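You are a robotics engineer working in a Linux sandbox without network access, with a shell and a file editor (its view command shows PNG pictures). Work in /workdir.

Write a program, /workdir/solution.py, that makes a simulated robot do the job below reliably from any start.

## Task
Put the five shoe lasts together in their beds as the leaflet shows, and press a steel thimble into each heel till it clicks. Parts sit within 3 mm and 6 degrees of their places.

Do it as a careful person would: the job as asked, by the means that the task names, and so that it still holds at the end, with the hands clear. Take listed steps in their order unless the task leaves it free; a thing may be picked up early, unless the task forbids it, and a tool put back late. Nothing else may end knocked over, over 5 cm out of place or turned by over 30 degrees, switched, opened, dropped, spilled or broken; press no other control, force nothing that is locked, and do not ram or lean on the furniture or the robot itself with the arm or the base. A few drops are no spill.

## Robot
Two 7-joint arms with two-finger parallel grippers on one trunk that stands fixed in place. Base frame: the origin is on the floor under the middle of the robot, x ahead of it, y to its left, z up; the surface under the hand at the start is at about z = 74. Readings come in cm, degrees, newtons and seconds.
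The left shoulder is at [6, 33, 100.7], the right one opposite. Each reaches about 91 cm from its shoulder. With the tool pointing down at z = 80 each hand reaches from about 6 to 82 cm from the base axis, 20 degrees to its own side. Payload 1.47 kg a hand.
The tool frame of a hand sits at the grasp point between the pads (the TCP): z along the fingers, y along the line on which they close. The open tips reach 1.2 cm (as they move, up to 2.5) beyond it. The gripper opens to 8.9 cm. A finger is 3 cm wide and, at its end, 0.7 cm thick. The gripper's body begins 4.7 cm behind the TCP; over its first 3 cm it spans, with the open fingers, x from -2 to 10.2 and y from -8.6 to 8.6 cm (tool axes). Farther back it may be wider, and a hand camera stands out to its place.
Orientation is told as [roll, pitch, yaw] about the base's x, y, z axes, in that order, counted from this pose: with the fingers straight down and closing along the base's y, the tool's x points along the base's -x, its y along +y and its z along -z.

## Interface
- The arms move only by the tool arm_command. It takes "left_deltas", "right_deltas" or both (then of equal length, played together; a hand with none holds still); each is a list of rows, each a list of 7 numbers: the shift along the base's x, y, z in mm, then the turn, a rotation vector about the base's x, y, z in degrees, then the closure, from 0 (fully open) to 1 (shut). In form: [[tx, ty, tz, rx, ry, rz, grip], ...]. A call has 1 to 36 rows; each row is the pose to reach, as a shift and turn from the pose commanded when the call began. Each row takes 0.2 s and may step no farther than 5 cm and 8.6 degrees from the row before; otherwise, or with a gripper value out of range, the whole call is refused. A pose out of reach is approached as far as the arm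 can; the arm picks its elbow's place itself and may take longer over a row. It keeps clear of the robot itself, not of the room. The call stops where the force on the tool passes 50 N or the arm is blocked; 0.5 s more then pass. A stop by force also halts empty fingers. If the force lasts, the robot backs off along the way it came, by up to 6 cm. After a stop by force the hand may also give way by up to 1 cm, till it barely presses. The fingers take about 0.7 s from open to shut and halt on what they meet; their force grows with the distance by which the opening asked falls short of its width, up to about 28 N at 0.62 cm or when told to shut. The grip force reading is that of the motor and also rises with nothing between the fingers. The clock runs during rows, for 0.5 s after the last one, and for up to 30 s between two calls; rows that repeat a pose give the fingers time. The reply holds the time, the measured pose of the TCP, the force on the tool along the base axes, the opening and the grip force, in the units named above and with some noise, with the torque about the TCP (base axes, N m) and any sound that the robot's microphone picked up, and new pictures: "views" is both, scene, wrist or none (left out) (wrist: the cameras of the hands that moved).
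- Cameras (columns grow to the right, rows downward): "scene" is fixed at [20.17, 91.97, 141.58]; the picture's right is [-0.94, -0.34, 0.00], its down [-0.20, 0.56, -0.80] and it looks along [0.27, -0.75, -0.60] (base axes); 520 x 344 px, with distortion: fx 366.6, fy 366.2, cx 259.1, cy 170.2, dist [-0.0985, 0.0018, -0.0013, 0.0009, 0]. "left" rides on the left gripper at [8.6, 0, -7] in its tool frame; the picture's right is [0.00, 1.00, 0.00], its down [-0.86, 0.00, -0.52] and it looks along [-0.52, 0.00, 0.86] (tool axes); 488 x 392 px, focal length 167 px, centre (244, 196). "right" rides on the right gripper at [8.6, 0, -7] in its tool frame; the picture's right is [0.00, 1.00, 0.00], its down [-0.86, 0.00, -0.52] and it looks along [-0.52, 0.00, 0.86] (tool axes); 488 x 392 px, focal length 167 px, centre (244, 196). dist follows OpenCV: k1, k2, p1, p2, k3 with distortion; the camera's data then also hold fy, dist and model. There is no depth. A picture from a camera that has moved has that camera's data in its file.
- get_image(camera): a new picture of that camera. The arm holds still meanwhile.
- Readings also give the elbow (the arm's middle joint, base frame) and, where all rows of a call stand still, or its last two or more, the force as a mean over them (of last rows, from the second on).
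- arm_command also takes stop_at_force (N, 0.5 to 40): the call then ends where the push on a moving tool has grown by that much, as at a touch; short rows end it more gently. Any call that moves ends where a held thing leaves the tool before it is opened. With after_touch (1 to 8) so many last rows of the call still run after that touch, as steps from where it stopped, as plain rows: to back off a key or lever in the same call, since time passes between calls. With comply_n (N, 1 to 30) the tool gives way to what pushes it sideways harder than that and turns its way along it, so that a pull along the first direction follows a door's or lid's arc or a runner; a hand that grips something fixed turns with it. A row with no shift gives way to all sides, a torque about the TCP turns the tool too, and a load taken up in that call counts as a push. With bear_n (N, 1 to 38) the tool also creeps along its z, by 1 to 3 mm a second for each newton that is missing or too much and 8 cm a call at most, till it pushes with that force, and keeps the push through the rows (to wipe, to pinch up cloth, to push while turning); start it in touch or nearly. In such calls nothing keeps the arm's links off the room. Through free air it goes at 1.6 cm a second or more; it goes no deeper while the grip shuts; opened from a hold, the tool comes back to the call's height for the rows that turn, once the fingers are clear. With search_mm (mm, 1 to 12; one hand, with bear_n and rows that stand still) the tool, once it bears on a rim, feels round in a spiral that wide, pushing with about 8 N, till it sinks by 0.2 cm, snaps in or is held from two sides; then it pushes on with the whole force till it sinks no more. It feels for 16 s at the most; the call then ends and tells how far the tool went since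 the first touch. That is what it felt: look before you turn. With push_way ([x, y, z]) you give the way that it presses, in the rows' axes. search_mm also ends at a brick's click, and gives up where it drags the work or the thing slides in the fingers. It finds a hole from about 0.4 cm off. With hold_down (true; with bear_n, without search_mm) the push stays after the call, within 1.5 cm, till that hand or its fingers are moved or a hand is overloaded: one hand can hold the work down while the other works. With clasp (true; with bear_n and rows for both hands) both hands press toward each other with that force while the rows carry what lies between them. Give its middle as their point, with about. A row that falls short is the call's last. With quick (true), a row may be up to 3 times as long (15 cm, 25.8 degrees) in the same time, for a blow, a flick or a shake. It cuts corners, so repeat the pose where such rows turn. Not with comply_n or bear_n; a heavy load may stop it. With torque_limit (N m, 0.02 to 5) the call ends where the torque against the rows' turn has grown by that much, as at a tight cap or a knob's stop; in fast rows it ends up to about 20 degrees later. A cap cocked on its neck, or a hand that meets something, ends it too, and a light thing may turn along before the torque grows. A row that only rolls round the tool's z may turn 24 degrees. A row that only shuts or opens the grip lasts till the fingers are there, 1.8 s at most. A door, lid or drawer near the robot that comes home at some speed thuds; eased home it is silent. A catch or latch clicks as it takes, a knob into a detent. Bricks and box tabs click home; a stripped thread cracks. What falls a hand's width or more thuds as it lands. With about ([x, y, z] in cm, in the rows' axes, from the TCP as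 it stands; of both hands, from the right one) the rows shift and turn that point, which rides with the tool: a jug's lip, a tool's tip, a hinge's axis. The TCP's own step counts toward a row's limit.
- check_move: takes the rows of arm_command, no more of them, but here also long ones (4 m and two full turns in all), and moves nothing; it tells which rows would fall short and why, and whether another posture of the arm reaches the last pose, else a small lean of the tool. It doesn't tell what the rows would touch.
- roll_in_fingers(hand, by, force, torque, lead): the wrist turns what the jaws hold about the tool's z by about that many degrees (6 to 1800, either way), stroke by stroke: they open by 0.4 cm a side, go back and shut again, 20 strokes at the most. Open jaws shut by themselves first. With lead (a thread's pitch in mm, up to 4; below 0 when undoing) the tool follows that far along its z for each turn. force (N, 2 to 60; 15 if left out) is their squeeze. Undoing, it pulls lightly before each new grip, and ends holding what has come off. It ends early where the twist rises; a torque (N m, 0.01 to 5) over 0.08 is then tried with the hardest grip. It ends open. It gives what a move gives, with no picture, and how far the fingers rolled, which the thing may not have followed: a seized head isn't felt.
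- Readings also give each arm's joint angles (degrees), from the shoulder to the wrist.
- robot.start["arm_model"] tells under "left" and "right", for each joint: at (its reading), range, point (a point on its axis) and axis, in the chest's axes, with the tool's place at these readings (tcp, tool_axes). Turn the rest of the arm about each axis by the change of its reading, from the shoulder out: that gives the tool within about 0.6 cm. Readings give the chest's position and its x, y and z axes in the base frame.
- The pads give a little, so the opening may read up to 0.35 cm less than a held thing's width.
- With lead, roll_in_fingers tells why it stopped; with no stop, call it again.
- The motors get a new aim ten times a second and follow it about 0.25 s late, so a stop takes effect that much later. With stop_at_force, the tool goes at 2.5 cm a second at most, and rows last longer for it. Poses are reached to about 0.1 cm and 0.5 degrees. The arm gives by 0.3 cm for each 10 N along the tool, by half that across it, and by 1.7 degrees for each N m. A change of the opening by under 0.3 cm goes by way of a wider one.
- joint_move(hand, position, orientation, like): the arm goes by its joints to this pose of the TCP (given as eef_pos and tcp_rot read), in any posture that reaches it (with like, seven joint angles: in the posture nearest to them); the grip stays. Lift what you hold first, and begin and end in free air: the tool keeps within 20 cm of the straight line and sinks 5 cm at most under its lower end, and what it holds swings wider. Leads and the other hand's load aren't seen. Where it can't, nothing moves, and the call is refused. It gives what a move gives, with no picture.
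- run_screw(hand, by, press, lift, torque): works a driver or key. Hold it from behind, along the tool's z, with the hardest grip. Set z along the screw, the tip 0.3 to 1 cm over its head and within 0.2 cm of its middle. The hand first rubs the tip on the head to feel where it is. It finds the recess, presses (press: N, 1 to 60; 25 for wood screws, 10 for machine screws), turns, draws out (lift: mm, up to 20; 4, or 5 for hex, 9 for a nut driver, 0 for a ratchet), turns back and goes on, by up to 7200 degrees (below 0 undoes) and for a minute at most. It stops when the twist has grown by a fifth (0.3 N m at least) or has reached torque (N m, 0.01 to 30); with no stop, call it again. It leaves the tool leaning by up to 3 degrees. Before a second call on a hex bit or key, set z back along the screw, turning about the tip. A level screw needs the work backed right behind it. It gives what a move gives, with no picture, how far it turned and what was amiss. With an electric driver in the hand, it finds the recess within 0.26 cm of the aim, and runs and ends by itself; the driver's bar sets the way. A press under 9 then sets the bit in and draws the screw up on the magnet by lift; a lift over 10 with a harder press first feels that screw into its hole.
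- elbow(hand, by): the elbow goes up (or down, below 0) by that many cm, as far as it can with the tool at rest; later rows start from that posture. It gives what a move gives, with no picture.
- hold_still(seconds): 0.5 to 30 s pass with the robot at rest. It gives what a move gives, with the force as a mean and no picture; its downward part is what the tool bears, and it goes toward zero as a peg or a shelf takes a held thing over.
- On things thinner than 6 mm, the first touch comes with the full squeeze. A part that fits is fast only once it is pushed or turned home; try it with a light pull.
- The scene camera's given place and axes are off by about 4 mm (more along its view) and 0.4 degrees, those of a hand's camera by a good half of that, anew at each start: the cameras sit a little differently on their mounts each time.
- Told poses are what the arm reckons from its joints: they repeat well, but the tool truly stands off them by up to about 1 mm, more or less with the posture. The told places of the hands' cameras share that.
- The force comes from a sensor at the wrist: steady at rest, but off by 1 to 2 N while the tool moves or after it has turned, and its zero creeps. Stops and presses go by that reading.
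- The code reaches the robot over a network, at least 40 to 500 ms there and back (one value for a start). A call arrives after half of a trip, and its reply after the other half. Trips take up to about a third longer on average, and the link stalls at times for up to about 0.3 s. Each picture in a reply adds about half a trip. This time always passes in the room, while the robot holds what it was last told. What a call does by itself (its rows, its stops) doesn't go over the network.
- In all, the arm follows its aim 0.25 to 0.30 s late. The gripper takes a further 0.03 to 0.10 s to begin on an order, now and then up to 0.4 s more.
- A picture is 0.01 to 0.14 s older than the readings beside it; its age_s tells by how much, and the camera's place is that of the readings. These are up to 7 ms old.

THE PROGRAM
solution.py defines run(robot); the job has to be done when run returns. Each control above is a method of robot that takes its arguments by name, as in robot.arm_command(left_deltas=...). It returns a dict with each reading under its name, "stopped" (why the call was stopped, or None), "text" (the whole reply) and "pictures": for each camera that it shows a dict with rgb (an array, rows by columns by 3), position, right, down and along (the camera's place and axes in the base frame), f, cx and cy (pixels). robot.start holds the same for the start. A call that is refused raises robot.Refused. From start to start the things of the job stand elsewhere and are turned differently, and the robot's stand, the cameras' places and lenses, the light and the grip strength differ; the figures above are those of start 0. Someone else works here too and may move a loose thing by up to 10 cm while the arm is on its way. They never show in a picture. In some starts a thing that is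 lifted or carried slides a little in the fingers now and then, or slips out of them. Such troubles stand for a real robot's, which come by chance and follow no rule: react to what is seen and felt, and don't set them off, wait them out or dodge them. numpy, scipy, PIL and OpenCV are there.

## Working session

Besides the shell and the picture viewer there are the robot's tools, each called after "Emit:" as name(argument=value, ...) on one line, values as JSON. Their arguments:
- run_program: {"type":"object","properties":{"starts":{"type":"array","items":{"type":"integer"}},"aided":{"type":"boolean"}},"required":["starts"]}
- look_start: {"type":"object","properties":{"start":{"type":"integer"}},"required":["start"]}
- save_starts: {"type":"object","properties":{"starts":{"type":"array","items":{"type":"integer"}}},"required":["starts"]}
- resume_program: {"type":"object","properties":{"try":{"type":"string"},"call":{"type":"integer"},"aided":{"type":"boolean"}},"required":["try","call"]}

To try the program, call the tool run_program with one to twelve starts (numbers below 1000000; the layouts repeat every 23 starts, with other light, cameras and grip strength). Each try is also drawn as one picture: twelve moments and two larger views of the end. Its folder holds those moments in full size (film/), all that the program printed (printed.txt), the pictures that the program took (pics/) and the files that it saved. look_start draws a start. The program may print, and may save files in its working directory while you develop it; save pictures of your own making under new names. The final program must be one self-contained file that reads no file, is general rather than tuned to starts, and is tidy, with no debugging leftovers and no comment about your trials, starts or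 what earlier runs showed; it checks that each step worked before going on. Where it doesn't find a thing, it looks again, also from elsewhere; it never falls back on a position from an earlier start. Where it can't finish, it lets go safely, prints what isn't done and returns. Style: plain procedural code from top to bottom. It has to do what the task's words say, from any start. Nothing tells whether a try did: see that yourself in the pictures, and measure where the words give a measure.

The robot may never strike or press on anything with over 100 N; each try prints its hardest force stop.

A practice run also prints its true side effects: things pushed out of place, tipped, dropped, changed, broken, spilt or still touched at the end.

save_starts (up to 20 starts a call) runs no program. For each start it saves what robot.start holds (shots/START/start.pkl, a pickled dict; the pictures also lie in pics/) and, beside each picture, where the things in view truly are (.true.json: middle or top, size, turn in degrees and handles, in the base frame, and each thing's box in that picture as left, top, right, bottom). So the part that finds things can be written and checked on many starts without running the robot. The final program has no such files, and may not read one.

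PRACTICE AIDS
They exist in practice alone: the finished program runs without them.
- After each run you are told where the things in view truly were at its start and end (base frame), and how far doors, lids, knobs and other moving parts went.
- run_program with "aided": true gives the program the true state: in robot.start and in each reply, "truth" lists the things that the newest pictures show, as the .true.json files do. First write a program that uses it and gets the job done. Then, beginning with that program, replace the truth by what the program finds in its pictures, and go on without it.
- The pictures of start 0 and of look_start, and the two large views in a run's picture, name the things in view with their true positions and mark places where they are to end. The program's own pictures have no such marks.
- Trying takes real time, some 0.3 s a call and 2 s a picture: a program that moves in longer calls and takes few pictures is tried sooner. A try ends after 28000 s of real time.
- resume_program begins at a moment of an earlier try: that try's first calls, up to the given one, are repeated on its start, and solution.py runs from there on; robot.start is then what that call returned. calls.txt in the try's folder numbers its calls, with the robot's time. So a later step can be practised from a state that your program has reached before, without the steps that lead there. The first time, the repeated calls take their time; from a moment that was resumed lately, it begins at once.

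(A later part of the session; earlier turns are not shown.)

```bash
cd /workdir && cat src/e_small.py src/dev.py
```

```text
# ---------------------------------------------------------------- finding the leaflet, other things and thimbles

def fused_maps(views, points, flattest=0.6):
    """What the views agree on at a level grid: edges, the sheen of steel, and the share that shows colour or wood.

    An edge is a complex number at twice the angle of its normal."""
    cell = norm(points[1, 0] - points[0, 0])
    edges, sheen, coloured, weights = np.zeros((4,) + points.shape[:2])
    for view in views:
        pixels = project(view, points)
        parts = grown((view["labels"] >= 0) & (view["labels"] != WOOD) & (norm(chroma(view["image"])) > 30), 1)
        level = sample(masked(np.log(view["image"] + 20), (view["hidden"] | parts)[..., None]), pixels)
        rows, columns = np.gradient(cv2.GaussianBlur(level, (0, 0), 0.08 / cell), cell, axis=(0, 1))
        slope = rows + 1j * columns
        edge = slope.mean(-1) ** 2 + 4 * (slope[..., 2] - slope[..., 0]) ** 2
        steepness = unit(place_of(view["camera"]) - points)[..., 2]
        weight = np.isfinite(edge) * np.clip((steepness - flattest) / 0.2, 0, 1)
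        edge = np.nan_to_num(edge)
        edges = edges + weight * edge / (abs(edge) + 0.06)
        sheen += weight * np.nan_to_num(3 * level[..., 2] - 2 * level[..., 1])
        coloured += weight * (sample((view["labels"] >= 0).astype(np.float32), pixels) > 0.5)
        weights += weight
    return edges / np.maximum(weights, 1), sheen / np.maximum(weights, 1e-3), coloured / np.maximum(weights, 1e-3)


def correlate(values, kernel):
    """The real part of a map's correlation with a kernel."""
    return sum(cv2.filter2D(part(values).astype(np.float32), -1, part(kernel).astype(np.float32),
                            borderType=cv2.BORDER_CONSTANT)
               for part in ((np.real, np.imag) if np.iscomplexobj(values) else (np.real,)))


def kernel_plane(half, cell):
    steps = np.arange(-round(half / cell), round(half / cell) + 1) * cell
    return steps[:, None] + 1j * steps


def mean_kernel(mask):
    return mask / mask.sum()


def find_leaflet(job, views):
    """The leaflet's pose, from the straight edge at its foot, or None."""
    cell = 0.15
    behind_plate = at_height(grid(np.arange(12, 40, cell), np.arange(-44, 44, cell)), TABLE - BED_FLOOR)
    points = apply(job["plate"], behind_plate)
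    edges = fused_maps(views, points, 0.4)[0]
    best, pose = 0.25, None
    for yaw in np.arange(-12, 12.1, 0.5):
        spin = np.exp(1j * np.radians(yaw))
        plane = kernel_plane(26, cell) / spin
        line, within = abs(plane.real) < 0.2, abs(plane.imag) < LEAFLET[0, 1]
        kernel = mean_kernel(line & within) - 0.3 * mean_kernel(line & ~within)
        score = correlate(edges, (kernel - mean_kernel(within & (abs(plane.real + 1.4) < 0.8))) * spin ** 2)
        if score.max() > best:
            middle = behind_plate[np.unravel_index(score.argmax(), score.shape)]
            best, pose = score.max(), job["plate"] @ shift(middle) @ turn(yaw * Z)
    return pose


def find_clutter(job, views):
    """Obstacles round the thimble block and all else of wood or colour that is no part of a last."""
    points = bench_points(job, 0.1, TABLE + BLOCK_HEIGHT)
    channels = []
    for view in views:
        known = silhouette(view, job["leaflet"], [LEAFLET])
        for thing in job["things"]:
            if thing["pose"] is not None:
                known |= grown(silhouette(view, thing["pose"], thing["pieces"]), 3)
        channels.append(masked(view["labels"] >= 0, known))
    filled = mean_seen(top_down(views, channels, points)) > 0.75
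    filled &= (depth_within(job, PLATE_CORNERS, points) < -0.5) & (depth_within(job, BENCH_CORNERS, points) > 1)
    filled = cv2.morphologyEx(filled.astype(np.uint8), cv2.MORPH_CLOSE, np.ones((5, 5)))
    clutter = []
    for outline in cv2.findContours(filled, cv2.RETR_EXTERNAL, cv2.CHAIN_APPROX_NONE)[0]:
        (x, y), size, yaw = cv2.minAreaRect(points[outline[:, 0, 1], outline[:, 0, 0], :2].astype(np.float32))
        if min(size) > 1.8:
            margin, height = (0, BLOCK_HEIGHT) if max(size) > 15 else (0.6, 3.2)
            half = np.divide(size, 2) + margin
            clutter.append(solid(shift((x, y, TABLE)) @ turn(yaw * Z), box_corners((*-half, 0), (*half, height))))
    return clutter


def thimble_scores(views, floor_points):
    """Yields how much each grid point looks like a standing thimble, and like one lying along each heading."""
    plane = kernel_plane(3, norm(floor_points[1, 0] - floor_points[0, 0]))
    ring = mean_kernel((abs(plane) > 0.25) & (abs(plane) < FLANGE_RADIUS + 0.1)) * np.exp(2j * np.angle(plane))
    edges, _, coloured = fused_maps(views, floor_points + THIMBLE_LENGTH * Z)
    yield None, 2.2 * correlate(edges, ring) - correlate(coloured, mean_kernel(abs(plane) < 0.7)) - 0.5
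    edges, sheen, coloured = fused_maps(views, floor_points + (THIMBLE_RADIUS + 0.2) * Z)
    for heading in range(0, 180, 10):
        spin = np.exp(1j * np.radians(heading))
        along, aside = (plane / spin).real, (plane / spin).imag
        zones = ((0, 1.2, 0, 0.35), (0, 1, 0.8, 0.2), (0, 1, -0.8, 0.2), (1.8, 0.3, 0, 0.35), (-1.8, 0.3, 0, 0.35))
        zones = [mean_kernel((abs(along - x) < length) & (abs(aside - y) < width)) for x, length, y, width in zones]
        middle, left, right, front, back = (correlate(sheen, zone) for zone in zones)
        ridge = np.minimum(middle - np.maximum(left, right), 2 * (middle - (front + back) / 2))
        grain = correlate(edges, -mean_kernel((abs(along) < 1.2) & (abs(aside) < 0.7)) * spin ** 2)
        yield heading, 2 * np.sqrt(np.clip(ridge, 0, 0.4)) * grain - 2 * correlate(coloured, zones[0])


def thimble_guesses(job, views, near=None, radius=0):
    """Scores and rough poses of what look like loose thimbles, best first."""
    model, guesses = new_thing("thimble"), []
    solids = obstacles(job, None, [thing for thing in job["things"] if thing["kind"] == "thimble"])
    for floor in (TABLE, PLATE_TOP - 0.2):
        points = bench_points(job, 0.125, floor, near, radius)
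        on_plate = depth_within(job, PLATE_CORNERS, points) > 0
        usable = (on_plate == (floor > TABLE)) & (depth_within(job, BENCH_CORNERS, points) > 0)
        if not usable.any():
            continue
        left, top, width, height = cv2.boundingRect(grown(usable, 20).astype(np.uint8))
        points, usable = (values[top:top + height, left:left + width] for values in (points, usable))
        headings, scores = zip(*thimble_scores(views, points))
        best = np.max(scores, 0) * usable
        for row, column in np.argwhere((best > 0.35) & (best == cv2.dilate(best, np.ones((15, 15))))):
            heading = headings[np.argmax([score[row, column] for score in scores])]
            pose = resting_pose(job, model, RESTS["thimble"][heading is not None], heading or 0, points[row, column])
            if ball_clearance(solids, apply(pose, model["centre"])[None], 0) > 0.1:
                guesses.append((best[row, column], pose))
    return sorted(guesses, key=lambda guess: -guess[0])


def thimble_marks(view, thing, pose):
    """Points and normals of a thimble's outline, and of the rims of the end that faces the camera."""
    points, _, normals = contour(view, thing, pose)
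    eye = apply(np.linalg.inv(pose), place_of(view["camera"]))
    rims = [circle(THIMBLE_RADIUS, 0, 16)] if unit(eye)[2] < -0.4 else []
    if unit(eye - THIMBLE_LENGTH * Z)[2] > 0.4:
        rims = [circle(FLANGE_RADIUS, THIMBLE_LENGTH), circle(BORE_RADIUS, THIMBLE_LENGTH, 16)]
    return np.concatenate([points] + rims), np.concatenate(
        [normals] + [outline_normals(project(view, apply(pose, rim))) for rim in rims])


def edge_clarity(view, thing, pose, poses):
    """For each of the poses near a pose, how clear an edge lies on each of a thimble's marks; and their bearings."""
    if "slopes" not in view:
        level = cv2.GaussianBlur(np.log(view["image"] + 20), (0, 0), 0.6)
        level = np.dstack([level.mean(2), 2 * (level[..., 2] - level[..., 1])])
        view["slopes"] = np.dstack(np.gradient(level, axis=(1, 0)))
    points, normals = thimble_marks(view, thing, pose)
    seen = sample(masked(view["slopes"], view["hidden"][..., None]), project(view, apply_each(poses, points)))
    square, whole = norm(seen[..., :2] * normals[:, :1] + seen[..., 2:] * normals[:, 1:]) ** 2, dot(seen, seen)
    foot, top = project(view, apply(pose, [0 * Z, THIMBLE_LENGTH * Z])) @ (1, -1j)
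    return ((1.5 * square - 0.5 * whole) / (whole + 0.04 * np.sqrt(whole) + 1e-9),
            np.angle(normals @ (1, 1j) * (top - foot), deg=True))


def fit_thimble(thing, views, start, freedoms, frame=None):
    """The pose near the start with the clearest edges on the thimble's marks, and their clarity from 0 to 1.

    Each freedom is the largest change (shifts and turns in the given frame) to try along one direction."""
    frame = shift(apply(start, thing["centre"])) if frame is None else frame
    values, pose, clarity = np.zeros(6), start, 0
    for scale, count in ((1, 15), (0.2, 7), (0.06, 7)):
        tries = grid(*[np.linspace(-scale, scale, count)] * len(freedoms)).reshape(-1, len(freedoms))
        tries = values + tries @ np.array(freedoms, float)
        poses = frame @ shift(tries[:, :3]) @ turn(tries[:, 3:]) @ np.linalg.inv(frame) @ start
        scores = mean_seen(np.concatenate([edge_clarity(view, thing, pose, poses)[0] for view in views], 1), 1)
        values, pose, clarity = tries[scores.argmax()], poses[scores.argmax()], scores.max()
    return pose, clarity


def faintest_side(thing, views, pose):
    """The clarity of the faintest of a thimble's four sides. Strips and shadows, which have no ends, get little."""
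    clarity, bearings = (np.hstack(column) for column in zip(*[edge_clarity(view, thing, pose, pose[None])
                                                               for view in views]))
    return min(mean_seen(clarity[0, np.cos(np.radians(bearings - side)) > 0.8]) for side in (0, 90, 180, 270))


def refine_thimble(job, thing, views, rough, margin=0.0):
    """A resting thimble's pose and the fit's clarity. Its ends are swapped if that fits better by the margin."""
    spot = apply(rough, thing["centre"])
    heading = angle_about(X, rough[:3, 2] * (1, 1, 0), Z)
    if abs(tilt_of(rough) - 90) < 45:
        starts, freedoms = ((1, heading), (1, heading + 180)), np.diag([0.6, 0.6, 0, 0, 0, 20])[[0, 1, 5]]
    else:
        starts = ((0, 0), (2, 0)) if tilt_of(rough) < 90 else ((2, 0), (0, 0))
        freedoms = np.diag([0.5, 0.5, 0, 0, 0, 0])[:2]
    fits = [fit_thimble(thing, views, resting_pose(job, thing, RESTS["thimble"][rest], yaw, spot), freedoms)
            for rest, yaw in starts]
    thing["quality"] = [fit[1] for fit in fits]
    return fits[int(fits[1][1] > fits[0][1] + margin)]



# ---- development only
import pickle, time
SHOTS=[];TIMES={}
class Spy:
    def __init__(s,r): s.r=r; s.start=r.start; s.Refused=r.Refused; s.truth=r.start.get('truth'); s.n=0
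    def __getattr__(s,name):
        def f(**k):
            t=time.time(); s.n+=1
            try: r=getattr(s.r,name)(**k)
            except s.Refused as e: print('REFUSED',name,e); raise
            finally: TIMES.setdefault(name,[]).append(time.time()-t)
            if r.get('stopped'): print('  [%d] stop:'%s.n,[r[h+'_eef_pos'] for h in HANDS if h+' hand' in r['stopped']],r['stopped'][8:90])
            for key in r:
                if 'heard' in key and r[key]: print('  [%d]'%s.n,key,r[key])
            if r.get('truth') and r.get('pictures'): s.truth=r['truth']
            return r
        return f
_make_view=make_view
def make_view(job,hand,picture):
    v=_make_view(job,hand,picture)
    SHOTS.append(dict(hand=hand,picture=picture,gap=v['gap'],truth=job['robot'].truth,tag=job.get('tag'),call=job['robot'].n)); v['n']=len(SHOTS)-1
    return v
def dump(job=None):
    pickle.dump(SHOTS,open('shots.pkl','wb'))
    if job: pickle.dump({k:v for k,v in job.items() if k in('arm_offset','mount_error','plate')},open('job.pkl','wb'))
    print({k:(len(v),round(sum(v))) for k,v in TIMES.items()})
np.set_printoptions(precision=2,suppress=True,linewidth=200)
def say(*a): print(*[round(float(x),2) if isinstance(x,float) else {k:(round(float(v),2) if isinstance(v,float) else str(v)) for k,v in x.items()} if isinstance(x,dict) else x for x in a])
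def report(job,th,tag):
    if th['pose'] is None: print('   shot',len(SHOTS)-1,tag,th['name'],'lost');return
    pts=th['points'];c=apply(th['pose'],(pts.min(0)+pts.max(0))/2)
    T=[t for t in job['robot'].truth or [] if t['name'].replace(' last','').replace('steel ','')==th['name']]
    SHOTS[-1].update(tag=tag,name=th['name'],pose=th['pose'])
    if T:
        t=min(T,key=lambda t:norm(c-t['centre']))
        print('   [%d] shot %d'%(job['robot'].n,len(SHOTS)-1),tag,th['name'],'est-true',c-t['centre'],'yaw %.1f/%.0f'%(angle_about(X,th['pose'][:3,0]*(1,1,0),Z),(t['yaw']+270)%360-180),'tilt %.1f/%s'%(tilt_of(th['pose']),t['tilt']),t['centre'])
    else: print('   [%d] shot %d'%(job['robot'].n,len(SHOTS)-1),tag,th['name'],c,'tilt %.1f'%tilt_of(th['pose']))
```

```bash
cd /workdir && cat src/f_plan.py src/g_survey.py
```

```text
# ---------------------------------------------------------------- planning grips

STAGING_COST = 35  # of setting a thing down on the way and gripping it anew
RELEASE = 1.0  # how much the fingers open to let go
PITCHES = (0, -10, 10, -20, 20, -30, 30, -38, 38, -45, 45, -52, 52)
SKEWS = (0, -12, 12, -24, 24, -34, 34)
ROLLS = (0, -12, 12, -24, 24)


def grip_poses(point, closing, pitch, width, under):
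    """Tool poses, leaning about their closing lines, whose pads cover the point and reach so far below it."""
    down = unit(across(-Z, closing))
    level = np.cross(closing, down)
    poses = shift(0 * closing)
    poses[:, :3, :3] = np.stack([level, closing, down], -1)
    slope, lower = np.tan(np.radians(np.maximum(abs(pitch), 0.01))), np.where(pitch > 0, -1, 1)
    covered = np.minimum(under / slope, 3 * np.hypot(1, slope) - under * slope)
    corner = point + under * down + lower * level * (covered - under * slope) / 2
    corner -= down * np.maximum((width / 2 + 0.7) * abs(closing[:, 2:]) - 0.1 * width, 0) / -down[:, 2:]
    return shift(corner) @ poses @ turn(pitch * Y) @ shift(-1.5 * lower * X - tip_reach(width) * Z)


def grip_options(thing):
    """Costs, widths, whether the pads meet the thing squarely, and tool poses of the ways to grip it."""
    options = []
    for point, line, width, under, cost in GRIPS[thing["kind"]]:
        stretch = np.ones(3) if thing["kind"] == "thimble" else 1 + np.r_[BED_GROWTH, 0] * (thing["size"] - 2)
        point, width = apply(thing["pose"], point * stretch), width * norm(line * stretch)
        line = thing["pose"][:3, :3] @ line
        is_round = thing["kind"] == "thimble" and abs(thing["pose"][2, 2]) > 0.9
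        rolls = ROLLS[:1] if is_round else ROLLS[:3] if width < 3 else ROLLS
        choices = grid((1, -1), range(0, 180, 15) if is_round else SKEWS, rolls, PITCHES)
        sign, skew, roll, pitch = choices.reshape(-1, 4).T[..., None]
        closing = sign * apply_each(turn(skew * Z) @ turn(roll * unit(np.cross(line, Z))), line[None])[:, 0]
        usable = abs(closing[:, 2]) < 0.66
        amiss = (abs(skew) * (not is_round) + 2 * abs(roll))[usable, 0]
        if usable.any():
            options.append((float(cost) + amiss, width + 0 * amiss, amiss == 0,
                            grip_poses(point, closing[usable], pitch[usable], width, under)))
    return [np.concatenate(column) for column in zip(*options)]


def posture_cost(solids, hand, paths):
    """The cost of each row of tool poses: it grows with their lean and near the end of the reach."""
    joints, spare, elbow, wrist = solve_arm(hand, paths)
    spare = spare.min(-1)
    usable = (spare > 0) & (np.ptp(joints[..., 6], axis=-1) < 60) & (arm_clearance(solids, elbow, wrist).min(-1) > 0.5)
    cost = (angle_between(paths[..., 0, :3, 2], -Z) / 12) ** 2 + 5 * np.maximum(2 - spare, 0)
    return np.where(usable, cost + np.maximum(abs(joints[..., 6]).max(-1) - 140, 0) / 2, np.inf)


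def crowding_cost(solids, path, gap):
    """Grows as the hand comes near things. It may come near bench and plate, but not touch them."""
    if hand_clearance(solids[:2], path, gap).min() < 0.05:
        return np.inf
    room = hand_clearance(solids[2:], path, gap).min()
    return 6 / (min(room, 1.3) + 0.2) - 4 if room > 0.03 else np.inf


def way_in(poses, distances):
    """Tool poses backed off along the fingers."""
    return poses[..., None, :, :] @ shift(np.outer(distances, -Z))


def way_up(poses, distances):
    return shift(np.outer(distances, Z)) @ poses[..., None, :, :]


def plan_put(solids, hand, grip, width, goals):
    """The cost of the best of the goal poses for a thing that is held so, and that pose."""
    paths = way_up(goals @ np.linalg.inv(grip), (0, 1, 2.5, 4.5, 6.5))
    costs = posture_cost(solids, hand, paths[:, ::4])
    least, best = np.inf, None
    for i in np.argsort(costs):
        if costs[i] < least:
            cost = costs[i] + crowding_cost(solids, paths[i], min(width + RELEASE, OPEN))
            if cost < least:
                least, best = cost, goals[i]
    return least, best


def plan_pick(job, thing, goals, limit=np.inf, staging_cost=STAGING_COST):
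    """The cheapest way to grip a thing, counting what it costs to bring it to one of the goals; or None."""
    costs, widths, square, poses = grip_options(thing)
    paths = way_in(poses, (0, 1, 2, 3.5, 5, 7))
    ends = np.concatenate([paths[:, ::5], way_up(poses, [3])], 1)
    solids = {hand: obstacles(job, hand, [thing]) for hand in HANDS}
    costs[~square] += staging_cost
    costs = np.array([costs + posture_cost(solids[hand], hand, ends) for hand in HANDS])
    for hand, failed in thing["failed"]:
        costs[HANDS.index(hand)] += 25 * (abs(poses - failed) < (0.4, 0.4, 0.4, 4)).all((1, 2))
    own = [solid(thing["pose"], piece) for piece in thing["pieces"]]
    best = None
    for side, i in zip(*np.unravel_index(np.argsort(costs, None), costs.shape)):
        if costs[side, i] >= limit:
            break
        hand = HANDS[side]
        cost, opening = min((costs[side, i] + crowding_cost(solids[hand] + own, paths[i], opening), opening)
                            for opening in np.minimum(widths[i] + np.array([1.2, 2, 3.2]), OPEN))
        if cost < limit and any(hand_clearance(solids[hand][2:], poses[i][None], gap)[0] < 0
                                for gap in np.arange(widths[i], opening, 1.0)):
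            continue
        onward = np.inf
        if cost < limit and square[i]:
            onward, _ = plan_put(solids[hand], hand, np.linalg.inv(poses[i]) @ thing["pose"], widths[i], goals)
            cost += min(onward, staging_cost)
        if cost < limit:
            limit = cost
            best = {"cost": cost, "hand": hand, "pose": poses[i], "opening": opening, "width": widths[i],
                    "square": square[i], "direct": onward < staging_cost}
    return best



# ---------------------------------------------------------------- surveying the bench

def new_job(robot):
    things = [new_thing(kind, size) for kind in ("forepart", "heel", "thimble") for size in range(len(COLOURS))]
    job = {"robot": robot, "readings": {}, "things": things, "plate": None, "leaflet": None, "clutter": [],
           "closure": dict.fromkeys(HANDS, 0.0), "clicks": 0, "glimpses": []}
    for name, count in (("arm_offset", 3), ("tool_offset", 3), ("mount_error", 6)):
        job[name] = {hand: np.zeros(count) for hand in HANDS}
    note(job, robot.start)
    return job


def look_from(job, hand, poses):
    """Take a picture from each of the tool poses that the hand can get to."""
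    views = []
    solids = obstacles(job, hand)
    for pose in poses:
        here = tool_pose(job, hand)
        if solve_arm(hand, pose)[1] < 0 or clearance(solids, hand, pose[None], finger_gap(job, hand))[0] < 1:
            continue
        line = shift(np.linspace(place_of(here) - place_of(pose), 0, 12)) @ pose
        joints, spare, _, _ = solve_arm(hand, line)
        straight = (views and norm(turn_between(here, pose)) < 3 and spare.min() > 0 and np.ptp(joints[:, 6]) < 90
                    and clearance(solids, hand, line, finger_gap(job, hand)).min() > 1)
        if straight or go(job, hand, pose):
            move_to(job, hand, pose, speed=15)
            views.append(look(job, hand))
    return views


def sweep_poses(job, hand):
    """Tool poses from which the camera covers this hand's half of the bench."""
    stations = [(-14, y) for y in (-3, 9, 21, 33)] + [(8, y) for y in (35, 22, 9, -4)]
    poses = []
    for x, y in stations:
        pose = job["plate"] @ upright_tool((x, SIDE[hand] * (y + 8.6), 16), SIDE[hand] * 90)
        nearer = shift(np.outer(np.arange(20), -X)) @ pose
        poses.append(nearer[np.argmax(solve_arm(hand, nearer)[1] > 1)])
    return poses


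def calibration_poses(job, hand):
    """Tool poses that show the plate with the camera turned and tilted in different ways."""
    stations = (((-4, 3, 12), 0, 0), ((-7, -1, 10), -90, -20), ((-6, 5, 10), 180, 10))
    return [job["plate"] @ upright_tool((x, SIDE[hand] * y, z), SIDE[hand] * yaw) @ turn(tilt * Y)
            for (x, y, z), yaw, tilt in stations]


def overviews(job):
    """Yields pairs of pictures of the bench: those of the start, then others from high above it."""
    yield [make_view(job, hand, job["robot"].start["pictures"][hand]) for hand in HANDS]
    for ahead, aside in ((40, 22), (52, 18)):
        for hand in HANDS:
            move_by(job, hand, (ahead, SIDE[hand] * aside, TABLE + 32) - place_of(tool_pose(job, hand)))
        yield [look(job, hand) for hand in HANDS]


def survey(job, overview):
    """Find the plate, calibrate on it and find everything on the bench. Tells whether the plate was found."""
    job["plate"] = find_plate(overview)
    if job["plate"] is None:
        return False
    job["leaflet"] = job["plate"] @ shift((15, 0, TABLE - BED_FLOOR))
    views = []
    for hand in HANDS[::-1]:
        views += look_from(job, hand, sweep_poses(job, hand)) + look_from(job, hand, calibration_poses(job, hand))
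    if not calibrate(job, views):
        return False
    leaflet = find_leaflet(job, views)
    if leaflet is not None:
        job["leaflet"] = leaflet
    for thing in job["things"]:
        if thing["kind"] != "thimble":
            thing["pose"] = find_part(job, thing, views)
    job["clutter"] = find_clutter(job, views)
    find_thimbles(job, views)
    return True


def find_thimbles(job, views, near=None, radius=0):
    """Give the thimbles that are not accounted for the poses of those that the views show. Note faint ones."""
    model, sightings = new_thing("thimble"), []
    for score, rough in thimble_guesses(job, views, near, radius):
        spot = apply(rough, model["centre"])
        nearest = best_views(views, spot, 4)
        if nearest and is_news(job, rough):
            pose, _ = refine_thimble(job, model, nearest, rough)
            misses = sum(norm(place_of(grip) - spot) < 3.5 for thing in thimbles(job) for _, grip in thing["failed"])
            sightings.append((score * faintest_side(model, nearest, pose) * 0.75 ** misses, pose))
            say("thimble", sightings[-1][0], score, np.array(model["quality"]), apply(pose, model["centre"]), pose[:3, 2])
    job["glimpses"] += sightings
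    take_sightings(job, sightings, 0.19)


def is_news(job, pose):
    """Whether no thimble is known to lie at this pose."""
    return all(thing["pose"] is None or norm(apply(thing["pose"] - pose, thing["centre"])) > 1.5
               for thing in thimbles(job))


def take_sightings(job, sightings, least):
    for worth, pose in sorted(sightings, key=lambda sighting: -sighting[0]):
        lost = [thing for thing in thimbles(job) if thing["pose"] is None]
        if lost and worth > least and is_news(job, pose):
            lost[0]["pose"] = pose


def look_round(job, spot):
    """Three pictures of a spot from different sides."""
    yaw, lean = grid(range(0, 360, 30), (0, 15, 30)).reshape(-1, 2).T[..., None]
    options = []
    for hand, height in itertools.product(HANDS, (12, 17)):
        outward = unit((spot - SHOULDER[hand]) * (1, 1, 0))
        poses = shift(spot) @ turn(lean * np.cross(outward, Z)) @ turn(yaw * Z) @ POINT_DOWN
        rows = poses[:, None] @ shift([(-5, -7, -height), (-1, 0, 1 - height), (-5, 7, -height)])
        solids = obstacles(job, hand)
        costs = posture_cost(solids, hand, rows) + height + norm(place_of(tool_pose(job, hand)) - spot) / 10
        costs[hand_clearance(solids, rows, OPEN).min(1) < 1.5] = np.inf
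        options.append((costs.min(), hand, rows[costs.argmin()]))
    _, hand, poses = min(options, key=lambda option: option[0])
    return look_from(job, hand, poses)


# ---------------------------------------------------------------- keeping track of things

def loose_things(job):
    return [thing for thing in job["things"] if not thing["seated"]]


def lose(thing):
    thing.update(last_pose=latest_pose(thing), pose=None, seated=False)


def presence(job, thing, view):
    """How clearly the picture shows a thing where it is known to lie: 1 or near it, 0, or NaN if out of sight."""
    shape = silhouette(view, thing["pose"], thing["pieces"])
    if thing["kind"] != "thimble":
        view = part_view(job, thing, view)
        sure = shape & (view["glare"] | ~view["unsure"])
        return (view["own"] | (view["coarse"][0] > 14))[sure].mean() if sure.sum() > max(300, shape.sum() / 2) else np.nan
    covered = view["hidden"] | np.pad(np.zeros(np.subtract(shape.shape, 8), bool), 4, constant_values=True)
    for other in job["things"]:
        if other["kind"] != "thimble" and other["pose"] is not None:
            covered |= silhouette(view, other["pose"], other["pieces"])
    if not shape.any() or covered[shape].any() or norm(centre_of(thing) - place_of(view["camera"])) > 30:
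        return np.nan
    return min(fit_thimble(thing, [view], thing["pose"], np.diag([0.3, 0.3, 0, 0, 0, 0])[:2])[1] / 0.35, 1)


def moved_things(job, views, spot):
    """The loose things round a spot that the pictures do not show where they were known to lie."""
    near = [thing for thing in loose_things(job) if thing["pose"] is not None and norm(centre_of(thing) - spot) < 22]
    shares = [np.array([presence(job, thing, view) for view in views]) for thing in near]
    return [thing for thing, share in zip(near, shares) if np.isfinite(share).any() and mean_seen(share) < 0.7]


def check_place(job, thing, view):
    """Bring a thing's pose up to date from one picture. Tells whether it lies where it was known to lie."""
    if thing["kind"] == "thimble":
        if abs(thing["pose"][2, 2]) > 0.9:
            pose, quality = fit_thimble(thing, [view], thing["pose"], np.diag([0.6, 0.6, 0, 0, 0, 0])[:2])
        else:
            pose, quality = refine_thimble(job, thing, [view], thing["pose"], 0.05)
            say("ends", np.array(thing["quality"]))
        there = quality > 0.33
    else:
        quality, pose = settle_on(job, thing, [part_view(job, thing, view)], thing["pose"], True)
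        there = quality > 0.55
    say("check", thing["name"], quality, place_of(pose) - place_of(thing["pose"]))
    if there:
        thing["pose"] = pose
    return there


def in_its_place(job, thing, pose):
    goal = bed_pose(job, thing["size"])
    off = np.maximum(apply(pose - goal, thing["centre"]), (-np.inf, -np.inf, 0))  # it cannot lie under the bed
    return norm(off) < 0.3 and norm(turn_between(goal, pose)) < 6


def check_seat(job, thing, views):
    """Measure whether a part that was put into its bed sits in its place. One view does not tell its height."""
    views = [part_view(job, thing, view) for view in views]
    goal = bed_pose(job, thing["size"])
    level, quality = fit_outline(job, thing, views, goal, (0.3, 0.3, 0.01, 0.01, 0.01, 3))
    pose = level
    if len(views) > 1:
        pose, quality = fit_outline(job, thing, views, goal, (0.3, 0.3, 0.1, 1, 1, 3))
    say("seat", thing["name"], len(views), quality, apply(pose - goal, thing["centre"]), turn_between(goal, pose))
    if quality > 0.4 and in_its_place(job, thing, pose):
        thing["pose"], thing["seated"] = level, True
    else:
        thing["pose"] = pose
        lose(thing)


def find_lost(job, views, near=None, radius=0):
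    if not views:
        return
    for thing in job["things"]:
        if thing["pose"] is None and thing["kind"] != "thimble":
            thing["pose"] = find_part(job, thing, views)
            thing["seated"] = thing["pose"] is not None and in_its_place(job, thing, thing["pose"])
            report(job, thing, "found")
    if any(thing["pose"] is None for thing in thimbles(job)):
        find_thimbles(job, views, near, radius)


def look_again(job, spot):
    """Bring the poses of the things round a spot up to date."""
    spot = at_height(spot[:2], TABLE + 2)
    views = look_round(job, spot)
    for thing in moved_things(job, views, spot):
        say("MOVED", thing["name"])
        lose(thing)
    for thing in job["things"]:
        if thing["seated"] and thing["kind"] != "thimble" and norm(centre_of(thing) - spot) < 12:
            if len(best_views(views, centre_of(thing), 3)) > 1:
                check_seat(job, thing, views)
    find_lost(job, views, spot, 20)


def search(job, thing):
    """Look for a lost thing where it was last seen, then all over the bench, then spot by spot from other sides."""
    last_seen = place_of(job["plate"]) if thing["last_pose"] is None else apply(thing["last_pose"], thing["centre"])
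    job["glimpses"] = []
    look_again(job, last_seen)
    if thing["pose"] is None:
        find_lost(job, [view for hand in HANDS for view in look_from(job, hand, sweep_poses(job, hand))])
    for spot in sorted(bench_points(job, 18, TABLE).reshape(-1, 3), key=lambda spot: norm(spot - last_seen)):
        if thing["pose"] is None:
            look_again(job, spot)
    if thing["pose"] is None:
        take_sightings(job, job["glimpses"], 0.08)
        say("GUESS", thing["pose"])
    thing["missing"] = thing["pose"] is None
```

```bash
cd /workdir && sed -n 1,330p src/h_work.py
```

```text
# ---------------------------------------------------------------- picking up and holding

HOVER = 7.0  # how far back from a grip, or above a goal, the hand stops to look
LIFT = 2.5  # how far a thing is lifted before its hold is checked


def pick_up(job, thing, plan):
    """Grip and lift a thing. Gives the hold (hand, thing, and its pose in the tool frame), or None."""
    hand, spot = plan["hand"], centre_of(thing)
    say("plan", thing["name"], {k: v for k, v in plan.items() if k != "pose"}, plan["pose"][:3, 2], plan["pose"][:3, 0])
    grasp, hover = np.linalg.inv(thing["pose"]) @ plan["pose"], plan["pose"] @ shift(-HOVER * Z)
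    set_gap(job, hand, plan["opening"])
    view = go(job, hand, hover) and look(job, hand)
    if not (view and check_place(job, thing, view)):
        say("NO HOVER", bool(view))
        thing["failed"].append((hand, plan["pose"]))
        lose(thing)
        return None
    report(job, thing, "hover")
    if not thing["doubted"] and moved_things(job, [view], spot):
        say("NEIGHBOUR", [t["name"] for t in moved_things(job, [view], spot)])
        thing["doubted"] = True
        look_again(job, spot)
        return None
    thing["doubted"] = False
    if norm(centre_of(thing) - spot) > 0.5 or norm(turn_between(plan["pose"], thing["pose"] @ grasp)) > 12:
        return None
    blocked = move_to(job, hand, thing["pose"] @ grasp, stop_at_force=5)["stopped"]
    if not blocked and not presence(job, thing, look_between_fingers(job, hand)) < 0.6:
        leeway = 0.15 * plan["width"] + 0.3
        set_gap(job, hand, plan["width"] - leeway - 0.5)  # so that one finger alone cannot push it far
        if finger_gap(job, hand) > plan["width"] - leeway:
            set_gap(job, hand, 0)
        gap, hold = finger_gap(job, hand), new_hold(job, hand, thing)
        if abs(gap - plan["width"]) < leeway:
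            move_by(job, hand, LIFT * Z, speed=4)
            say("gap", gap, finger_gap(job, hand))
            if finger_gap(job, hand) > gap - 0.5 and see_hold(job, hold):
                return hold
            if finger_gap(job, hand) > EMPTY:
                move_by(job, hand, -LIFT * Z, speed=0.6, stop_at_force=4)
        set_gap(job, hand, max(plan["opening"], gap + RELEASE))
    say("PICK FAILED", blocked, locals().get("gap"))
    thing["failed"].append((hand, plan["pose"]))
    lose(thing)
    move_to(job, hand, hover, speed=6)
    return None


def new_hold(job, hand, thing):
    """The hold on a thing that the fingers have just shut on. The pads turn a thimble square and centre it."""
    grip = np.linalg.inv(tool_pose(job, hand)) @ thing["pose"]
    if thing["kind"] == "thimble":
        middle, axis = apply(grip, thing["centre"]), grip[:3, 2]
        grip = shift(-middle[1] * Y) @ about(middle, turn_onto(axis, across(axis, Y))) @ grip
    return {"hand": hand, "thing": thing, "grip": grip, "origin": tool_pose(job, hand)}


def look_between_fingers(job, hand):
    """A picture for what lies between the fingers, which they cannot hide."""
    view = look(job, hand)
    return dict(view, hidden=view["palm"], whole=view)


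def grip_point(hold):
    return apply(hold["grip"], THIMBLE_LENGTH * Z) if hold["thing"]["kind"] == "thimble" else 1.5 * Z


def line_of_sight(hold):
    return unit(grip_point(hold) - place_of(CAMERA_MOUNT))


def see_hold(job, hold):
    """Measure how the thing sits in the fingers. Gives the picture, or None if it is not seen there."""
    hand, thing = hold["hand"], hold["thing"]
    if finger_gap(job, hand) < EMPTY:
        return None
    view = look_between_fingers(job, hand)
    start, frame = view["tool"] @ hold["grip"], view["tool"] @ shift(grip_point(hold))
    if thing["kind"] == "thimble":
        slide = np.r_[np.cross(Y, line_of_sight(hold)), 0, 0, 0]
        fits = [fit_thimble(thing, [view], start, freedoms, frame)
                for freedoms in ([0.2 * slide], [slide], [slide, (0, 0, 0, 0, 40, 0)])]
        (pose, quality), _ = max(zip(fits, (0, 0.06, 0.2)), key=lambda entry: entry[0][1] - entry[1])
        good = quality > 0.18
    else:
        views = [part_view(job, thing, view)]
        pose, quality = fit_outline(job, thing, views, start, (0.3, 0.05, 0.3, 1.5, 4, 2), frame)
        if quality < 0.7:
            wide = fit_outline(job, thing, views, start, (1, 0.3, 1, 8, 15, 12), frame, (16, 12) + REACHES)
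            pose, quality = max((pose, quality), wide, key=lambda fit: fit[1])
        good = quality > 0.45 or (quality > 0.25 and overlap(views[0], thing, pose)[0] > 0.7)
    grip = np.linalg.inv(view["tool"]) @ pose
    say("hold", quality, apply(grip, thing["centre"]) - apply(hold["grip"], thing["centre"]), turn_between(hold["grip"], grip), finger_gap(job, hand))
    thing["pose"] = pose if good else start
    hold["grip"] = np.linalg.inv(view["tool"]) @ thing["pose"]
    report(job, thing, "held")
    return view["whole"] if good else None


def follow_hand(job, hold):
    """Tells whether the thing is still held. If it is not, its pose stays where it was last held."""
    held = finger_gap(job, hold["hand"]) > EMPTY
    if held:
        hold["thing"]["pose"] = tool_pose(job, hold["hand"]) @ hold["grip"]
    return held


def carry(job, hold, pose):
    """Bring the held thing to a pose in free air. Gives the picture of it there, or None."""
    thing = hold["thing"]
    load = apply(hold["grip"], thing["points"][::3])
    if joined(job, thing):
        move_by(job, hold["hand"], (HEEL_HEIGHT - LIFT) * Z, speed=4)
    arrived = go(job, hold["hand"], pose @ np.linalg.inv(hold["grip"]), load, [thing])
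    return see_hold(job, hold) if follow_hand(job, hold) and arrived else None


def move_held(job, hold, pose, **options):
    move_to(job, hold["hand"], pose @ np.linalg.inv(hold["grip"]), **options)
    return follow_hand(job, hold)


def feel_along(job, hold, aim, path, force=3.5):
    """Lead the held thing slowly through (x, y, z, speed) in the aim's frame till it meets something."""
    rows, start = [np.zeros((1, 3))], place_of(hold["thing"]["pose"])
    for *point, speed in path:
        way = apply(aim, point) - start
        rows.append(np.linspace(rows[-1][-1], way, int(norm(way - rows[-1][-1]) / (0.2 * speed)) + 2)[1:])
    rows = np.concatenate(rows[1:])
    rows = rows[np.linspace(0, len(rows) - 1, min(len(rows), 36)).round().astype(int)]
    send(job, hold["hand"], np.c_[rows, 0 * rows], stop_at_force=force)
    return follow_hand(job, hold)


def height_over(thing, pose):
    return apply(thing["pose"] - pose, thing["centre"])[2]


def lowest_point(thing):
    return apply(thing["pose"], thing["points"])[:, 2].min()


def let_go(job, hold, rise):
    hand = hold["hand"]
    set_gap(job, hand, finger_gap(job, hand) + RELEASE)
    move_by(job, hand, rise * Z, speed=8)


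# ---------------------------------------------------------------- putting things together

def ring_of_nudges(*radii):
    return [np.zeros(3)] * 2 + [nudge for i, radius in enumerate(radii) for nudge in circle(radius, 0, 6 * i + 6)]


# For each kind: the way into its place as (x, y, z, speed), the force that ends it, the height under which
# it is in, and the shifts to try where it snags. The heel comes down behind the forepart and closes up to it.
WAYS_IN = {
    "forepart": (((-0.05, 0, 1.2, 0), (-0.05, 0, -0.25, 0.6)), 3.5, 0.22, ring_of_nudges(0.25)),
    "heel": (((-0.3, 0, 6, 0), (-0.3, 0, 5.1, 0.7), (-0.1, 0, 4.5, 0.5), (-0.05, 0, 0.7, 1.4), (-0.05, 0, -0.25, 0.7)),
             5.5, 0.25, ring_of_nudges(0.17)),
    "thimble": (((0, 0, 0.6, 0), (0, 0, -0.4, 0.45), (0, 0, -1.1, 0.6)), 6.5, -0.7, ring_of_nudges(0.15, 0.3))}


def plate_shift(job, view):
    """By how much the plate stands off its known place as the arm reckons it in this posture."""
    def misfit(values):
        return dot(project(view, apply(job["plate"], points) + values) - found, normals)

    values = np.zeros(3)
    for reach in (3, 2, 1.5):
        points, found, normals = bed_edges(view, view["camera"], shift(values) @ job["plate"], reach)
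        values = robust_step(misfit, values, (0.04, 0.04, 0.02), reach / 4)
    say("plate", values, len(points))
    return values


def lead_in(job, hold, aim):
    """Lead the held thing into its place, trying again beside it where it snags. Tells whether it is in."""
    thing, hand = hold["thing"], hold["hand"]
    (entry, *path), force, depth, nudges = WAYS_IN[thing["kind"]]
    for nudge in nudges:
        above = aim @ shift(entry[:3] + nudge)
        for _ in range(3):
            apart = norm(place_of(thing["pose"]) - place_of(above))
            if apart < 0.06:
                break
            if not (move_held(job, hold, above, stop_at_force=5) and (apart < 0.25 or see_hold(job, hold))):
                return False
        in_sight = thing["kind"] != "heel"  # down in its bed a heel shows too little of its outline
        if not feel_along(job, hold, aim @ shift(nudge), path, force) or (in_sight and not see_hold(job, hold)):
            return False
        height = height_over(thing, aim)
        say("lead", nudge, place_of(np.linalg.inv(aim) @ thing["pose"]), height, job["readings"][hand + "_contact_force"])
        if height < depth:
            return True
        if thing["kind"] == "thimble" and nudge is nudges[0] and abs(height) > 0.2:
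            sight = line_of_sight(hold)  # the touch tells the slip along it, which the camera cannot
            slip = np.clip(height, -0.45, 0.45) * sight / (tool_pose(job, hand)[2, :3] @ sight)
            hold["grip"] = shift(-slip) @ hold["grip"]
        move_by(job, hand, max(entry[2] - height, 0.5) * Z, speed=4)
        if not (follow_hand(job, hold) and (in_sight or see_hold(job, hold))):
            return False
    return False


def seat_part(job, hold, goal):
    """Put a forepart into its bed, or slide a heel down its forepart's dovetail. Tells whether it let go."""
    thing = hold["thing"]
    view = carry(job, hold, shift(HOVER * Z) @ goal)
    if view is None or hand_clearance(obstacles(job, None, [thing]), (goal @ np.linalg.inv(hold["grip"]))[None],
                                      finger_gap(job, hold["hand"]))[0] < -0.15:
        return False
    offset = shift(plate_shift(job, view))
    aim = offset @ goal
    if thing["kind"] == "heel":
        forepart = part(job, "forepart", thing["size"])
        if presence(job, forepart, view) < 0.6:
            lose(forepart)
            return False
        aim, _ = fit_outline(job, forepart, [part_view(job, forepart, view)], aim,
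                             (0.04, 0.04, 0.01, 0.01, 0.01, 0.5), reaches=REACHES[3:])
    if not lead_in(job, hold, aim):
        return False
    let_go(job, hold, HOVER)
    view = look(job, hold["hand"])
    check_seat(job, thing, [dict(view, camera=shift(-plate_shift(job, view)) @ view["camera"])])
    report(job, thing, "put")
    return True


def hole_pose(heel):
    """The pose of a thimble whose foot stands in the mouth of this heel's hole."""
    return heel["pose"] @ shift(hole_mouth(heel))


def hole_shift(job, heel, view):
    """By how much the picture shows a heel's hole off its known place, or None if it does not show it."""
    def misfit(values):
        return dot(project(view, apply(heel["pose"], points) + values) - found, normals)[fall > 8]

    view, values = part_view(job, heel, view), np.zeros(3)
    for reach in REACHES[2:]:
        points, found, normals, fall = hole_edges(view, heel, shift(values) @ heel["pose"], reach)
        values = robust_step(misfit, values, (0.2, 0.2, 0.005), reach / 3)
    say("hole", values, (abs(misfit(values)) < 0.6).sum())
    return values if (abs(misfit(values)) < 0.6).sum() >= 10 else None


def seat_thimble(job, hold, goal):
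    """Put a thimble into a heel's hole and press it home. Tells whether it let go."""
    thing, heel = hold["thing"], open_heel(job)
    aside = (goal @ np.linalg.inv(hold["grip"]))[:3, :3] @ np.cross(line_of_sight(hold), Y)
    sight = (goal @ np.linalg.inv(hold["grip"]))[:3, :3] @ line_of_sight(hold)
    view = carry(job, hold, shift(3.5 * Z + 2 * unit(across(aside, Z)) * (sight[2] < -0.8)) @ goal)
    if view is None:
        return False
    covered = view["hidden"] | grown(silhouette(view, thing["pose"], thing["pieces"]), 1)
    offset = hole_shift(job, heel, dict(view, hidden=covered))
    aim = goal if offset is None else shift(offset) @ goal
    if lead_in(job, hold, aim):
        aim = thing["pose"]
    elif follow_hand(job, hold):
        return False
    mouth, clicks = at_height(place_of(aim)[:2], place_of(goal)[2]), job["clicks"]
    let_go(job, hold, 2.5)
    thing["pose"] = goal @ shift((FLANGE_THICKNESS - THIMBLE_LENGTH) * Z)
    height = press_home(job, hold["hand"], mouth)
    if job["clicks"] > clicks or FLANGE_THICKNESS < height < 1:
        thing["seated"] = heel["plugged"] = True
        heel["clicked"] = job["clicks"] > clicks
    else:
        lose(thing)
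    return True


def press_home(job, hand, mouth):
    """Press on a hole with shut fingertips, ever harder, till it clicks. Gives the height at which they bore."""
    place, here = mouth + (tip_reach(0) + 2.2) * Z, tool_pose(job, hand)
    pose = shift(place) @ turn_onto(here[:3, 2], -Z) @ shift(-place_of(here)) @ here
    if norm(turn_between(here, pose)) > 15 or solve_arm(hand, pose)[1] < 3 or norm(place - place_of(here)) > 5:
        hand = min(HANDS, key=lambda arm: norm(mouth - SHOULDER[arm]))
        poses = upright_tool(place, np.arange(0, 360, 15)[:, None])
        pose = poses[np.argmin(abs(solve_arm(hand, poses)[0][:, 6]))]
        if not go(job, hand, pose):
            return np.inf
    set_gap(job, hand, 0)
    clicks = job["clicks"]
    move_to(job, hand, pose)
    move_by(job, hand, -1.3 * Z, speed=1.5, stop_at_force=4)
    for force in (8, 14, 22, 32):
        send(job, hand, np.zeros((8, 6)), bear_n=force)
        say("press", force, place_of(tool_pose(job, hand)) - mouth - tip_reach(0) * Z, job["readings"][hand + "_contact_force"])
        if job["clicks"] > clicks:
            break
    height = place_of(tool_pose(job, hand))[2] - tip_reach(0) - mouth[2]
    move_by(job, hand, 4 * Z, speed=6)
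    return height


# ---------------------------------------------------------------- setting things down on the way

def free_spots(job, hand, thing):
    """Spots of the bench in this hand's reach with room for the thing and the fingers round it, best first."""
    points = bench_points(job, 1.5, TABLE + 2).reshape(-1, 3)
    solids = obstacles(job, None, [thing])[1:]
    radius = {"forepart": 5, "heel": 4, "thimble": 2.5}[thing["kind"]]
    room, more_room = (ball_clearance(solids, points[:, None], radius + extra) for extra in (0, 3))
    reach = [norm(across(points - SHOULDER[arm], Z)) for arm in (hand, OTHER[hand])]
    inside = depth_within(job, BENCH_CORNERS, points)
    costs = abs(reach[0] - 50) / 3 + np.maximum(reach[1] - 65, 0) / 4 - 3 * more_room - np.minimum(inside, 13)
    usable, spots = (room > 0) & (reach[0] < 76) & (inside > 5), []
    for i in np.argsort(costs):
        if usable[i] and len(spots) < 7 and all(norm(points[i] - spot) > 6 for spot in spots):
            spots.append(points[i])
    return spots


def resting_poses(job, thing, rest, spot):
    """The poses in which to let go of a thing at a spot: a little above the bench if it is to lie on its side."""
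    poses = np.array([resting_pose(job, thing, rest, yaw, spot) for yaw in range(0, 360, 30)])
    return shift(0.5 * Z * (rest[2] > -0.2)) @ poses


def better_rests(thing):
    """The directions to turn down, best first, so that the thing settles upright or comes nearer to it."""
    down, tilt = -thing["pose"][2, :3], tilt_of(thing["pose"])
    leans = np.radians(np.arange(0, 85, 10.5))
    downs = np.outer(np.sin(leans), unit(across(down, Z))) - np.outer(np.cos(leans), Z)
    heights = ((thing["points"] - thing["centre"]) @ downs.T).max(0)
```

```bash
cd /workdir && sed -n 331,800p src/h_work.py
```

```text
    balance = np.argmax(np.r_[np.diff(heights), -1] < 0)
    nearer = [rest for rest in np.array(RESTS[thing["kind"]][1:]) if angle_between(rest, -Z) < tilt - 25]
    return [*downs[:max(min(3 * balance // 4, int(tilt / 20)), 1)], *nearer, *(unit(down + rest) for rest in nearer)]


def plan_righting(job, thing):
    """A grip with which a thing that has tipped over can be stood up, or turned part of the way; or None."""
    spots = [spot for hand in HANDS for spot in free_spots(job, hand, thing)[:2]]
    for rest in better_rests(thing) if spots else ():
        goals = np.concatenate([resting_poses(job, thing, rest, spot) for spot in spots])
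        plan = plan_pick(job, thing, goals, staging_cost=np.inf)
        if plan:
            return plan
    return None


def plan_staging(job, hold, goals, taken):
    """Where to set the held thing down so that it can be gripped anew for one of the goals; or None."""
    hand, thing = hold["hand"], hold["thing"]
    solids, held = obstacles(job, hand, [thing]), thing["pose"]
    spots = [spot for spot in free_spots(job, hand, thing) if all(norm(spot - other) > 9 for other in taken)]
    least, best = np.inf, None
    for rest in better_rests(thing) + [-held[2, :3]]:
        for spot in spots:
            poses = resting_poses(job, thing, rest, spot)
            for half in (poses[:6], poses[6:]):
                cost, thing["pose"] = plan_put(solids, hand, hold["grip"], finger_gap(job, hand), half)
                if least > 25 and cost < least:
                    plan = plan_pick(job, thing, goals, least - cost)
                    if plan:
                        least, best = cost + plan["cost"], thing["pose"]
        if best is not None:
            break
    thing["pose"] = held
    say("staging", least, None if best is None else (place_of(best), best[:3, 2]))
    return best


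def set_down(job, hold, goals, taken=()):
    """Set the held thing on the bench, away from the spots that are taken, to be found and gripped anew."""
    thing, hand = hold["thing"], hold["hand"]
    for attempts_left in range(7)[::-1]:
        if not follow_hand(job, hold):
            say("LOST", thing["name"], place_of(tool_pose(job, hand)))
            break
        pose = plan_staging(job, hold, goals, taken)
        if pose is None:
            thing["failed"].append((hand, hold["origin"]))
        else:
            taken = [*taken, apply(pose, thing["centre"])] if attempts_left % 2 else taken
            carry(job, hold, shift(HOVER * Z) @ pose)
            if follow_hand(job, hold) and norm(across(apply(thing["pose"] - pose, thing["centre"]), Z)) < 3:
                move_held(job, hold, shift(Z) @ pose, stop_at_force=5)
            elif attempts_left:
                continue
        drop = lowest_point(thing) - TABLE
        if not (follow_hand(job, hold)
                and feel_along(job, hold, shift(place_of(thing["pose"])), [(0, 0, -drop - 0.4, 0.5)])):
            continue
        if pose is not None and attempts_left and lowest_point(thing) > TABLE + 0.8:
            say("BLOCKED", lowest_point(thing))
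            move_by(job, hand, LIFT * Z, speed=6)
            continue
        set_gap(job, hand, finger_gap(job, hand) + RELEASE)
        move_to(job, hand, tool_pose(job, hand) @ shift(-HOVER * Z), speed=4)
        if pose is not None and norm(place_of(thing["pose"] - pose)) < 2:
            thing["pose"] = pose
            if tilt_of(pose) < 1 and check_place(job, thing, look(job, hand)):
                report(job, thing, "staged")
                return
        break
    lose(thing)


# ---------------------------------------------------------------- the job

LEAFLET_ORDER = ("orange", "green", "yellow", "red", "blue")
TRIES = 14


def open_heel(job):
    return next((thing for thing in job["things"]
                 if thing["kind"] == "heel" and thing["seated"] and not thing["plugged"]), None)


def goals_of(job, thing):
    """The poses in which a thing may be let into its place."""
    if thing["kind"] != "thimble":
        return bed_pose(job, thing["size"])[None]
    heel = open_heel(job) or dict(part(job, "heel", 2), pose=bed_pose(job, 2))
    return hole_pose(heel) @ turn(np.outer(range(0, 360, 15), Z))


def make_room(job, thing, goals):
    """Set aside a loose thing that keeps the hand from this one or its place. Tells whether there is such a one."""
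    spots = [centre_of(thing), place_of(goals[0])]
    least = (plan_pick(job, thing, goals) or {"cost": np.inf})["cost"]
    for other in loose_things(job):
        if other is thing or other["pose"] is None or norm(spots - centre_of(other)).min() > 15:
            continue
        pose, other["pose"] = other["pose"], None
        helps = plan_pick(job, thing, goals, least - 10)
        other["pose"] = pose
        plan = helps and plan_pick(job, other, goals_of(job, other), max(least - STAGING_COST, 30), staging_cost=0)
        if plan:
            say("ROOM", other["name"])
            hold = pick_up(job, other, plan)
            if hold:
                set_down(job, hold, goals_of(job, other), spots)
            return True
    return False


def shift_last(job, heel):
    """Shift a last that is together, but not down in its bed, home by its heel. Failing that, take the heel off."""
    goals, forepart = goals_of(job, heel), other_half(job, heel)
    plan = plan_pick(job, heel, goals)
    near = norm(place_of(heel["pose"] - goals[0])) < 1.2 and not heel["shifted"]
    hold = plan and pick_up(job, heel, plan)
    if hold:
        heel["shifted"], heel["seated"] = near, False
        if near:
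            move_held(job, hold, goals[0] @ shift((-0.1, 0, LIFT)), speed=0.5, stop_at_force=6)
            feel_along(job, hold, goals[0], WAYS_IN["heel"][0][-2:], WAYS_IN["heel"][1])
            let_go(job, hold, HOVER)
            lose(heel)
        else:
            set_down(job, hold, goals)
        lose(forepart)


def advance(job, thing):
    """Bring a thing one move nearer to its place: into it, or to where it can be gripped better."""
    if thing["kind"] == "forepart" and joined(job, thing):
        shift_last(job, other_half(job, thing))
        return
    goals, tipped = goals_of(job, thing), tilt_of(thing["pose"]) > 35
    plan = (tipped and plan_righting(job, thing)) or plan_pick(job, thing, goals)
    hampered = plan is None or plan["cost"] > 75 or (thing["tries"] > 3 and not plan["direct"])
    if hampered and make_room(job, thing, goals):
        return
    if plan is None:
        say("NO PLAN", thing["name"])
        lose(thing)
        return
    hold = pick_up(job, thing, plan)
    if hold is None:
        return
    hand = hold["hand"]
    _, goal = plan_put(obstacles(job, hand, [thing]), hand, hold["grip"], finger_gap(job, hand), goals)
    if goal is None or tipped or not plan["square"]:
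        set_down(job, hold, goals)
    elif not (seat_thimble if thing["kind"] == "thimble" else seat_part)(job, hold, goal):
        snagged = follow_hand(job, hold)
        set_down(job, hold, goals)
        if snagged:
            lose(thing)
            look_again(job, place_of(goal))


def next_thing(job):
    """The first thing in the leaflet's order that can be put in its place. Thimbles that stand go first."""
    foreparts, heels = ([part(job, kind, COLOURS.index(colour)) for colour in LEAFLET_ORDER]
                        for kind in ("forepart", "heel"))
    due = foreparts + [heel for heel, forepart in zip(heels, foreparts) if forepart["seated"]]
    if open_heel(job):
        found = [thing for thing in thimbles(job) if thing["pose"] is not None]
        due += sorted(found, key=lambda thing: (tilt_of(thing["pose"]) > 35, -centre_of(thing)[1]))
    return next((thing for thing in due if not (thing["seated"] or thing["missing"] or thing["tries"] >= TRIES)), None)


def assemble(job):
    """Put things into their places for as long as there is one to be found and worth another try."""
    for thing in job["things"]:
        thing["missing"] = False
    while True:
        for thing in job["things"]:
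            if thing["pose"] is None and not thing["missing"]:
                search(job, thing)
        thing = next_thing(job)
        if thing is None:
            return
        thing["tries"] += 1
        if thing["pose"] is not None:
            advance(job, thing)


def inspect(job):
    """Look over the lasts, and press again where no click was heard."""
    for size in (3, 1):
        look_again(job, place_of(bed_pose(job, size)))
    for heel in job["things"]:
        if heel["seated"] and heel["plugged"] and not heel["clicked"]:
            clicks = job["clicks"]
            press_home(job, "left", place_of(hole_pose(heel)))
            heel["clicked"] = job["clicks"] > clicks


def undone(job):
    parts = [thing for thing in job["things"] if thing["kind"] != "thimble"]
    return ([f"the {thing['name']} is not in its bed" for thing in parts if not thing["seated"]]
            + [f"no thimble has clicked into the {thing['name']}" for thing in parts
               if thing["kind"] == "heel" and not thing["clicked"]])


def run(robot):
    job = new_job(robot)
    if any(survey(job, overview) for overview in overviews(job)):
        for _ in range(3):
            assemble(job)
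            inspect(job)
            if not undone(job):
                break
        for hand in HANDS:
            park(job, hand)
    else:
        print("The plate with the beds was not found.")
    print("Not done: " + "; ".join(undone(job)) if undone(job) else "All five lasts are together, with their thimbles.")
```

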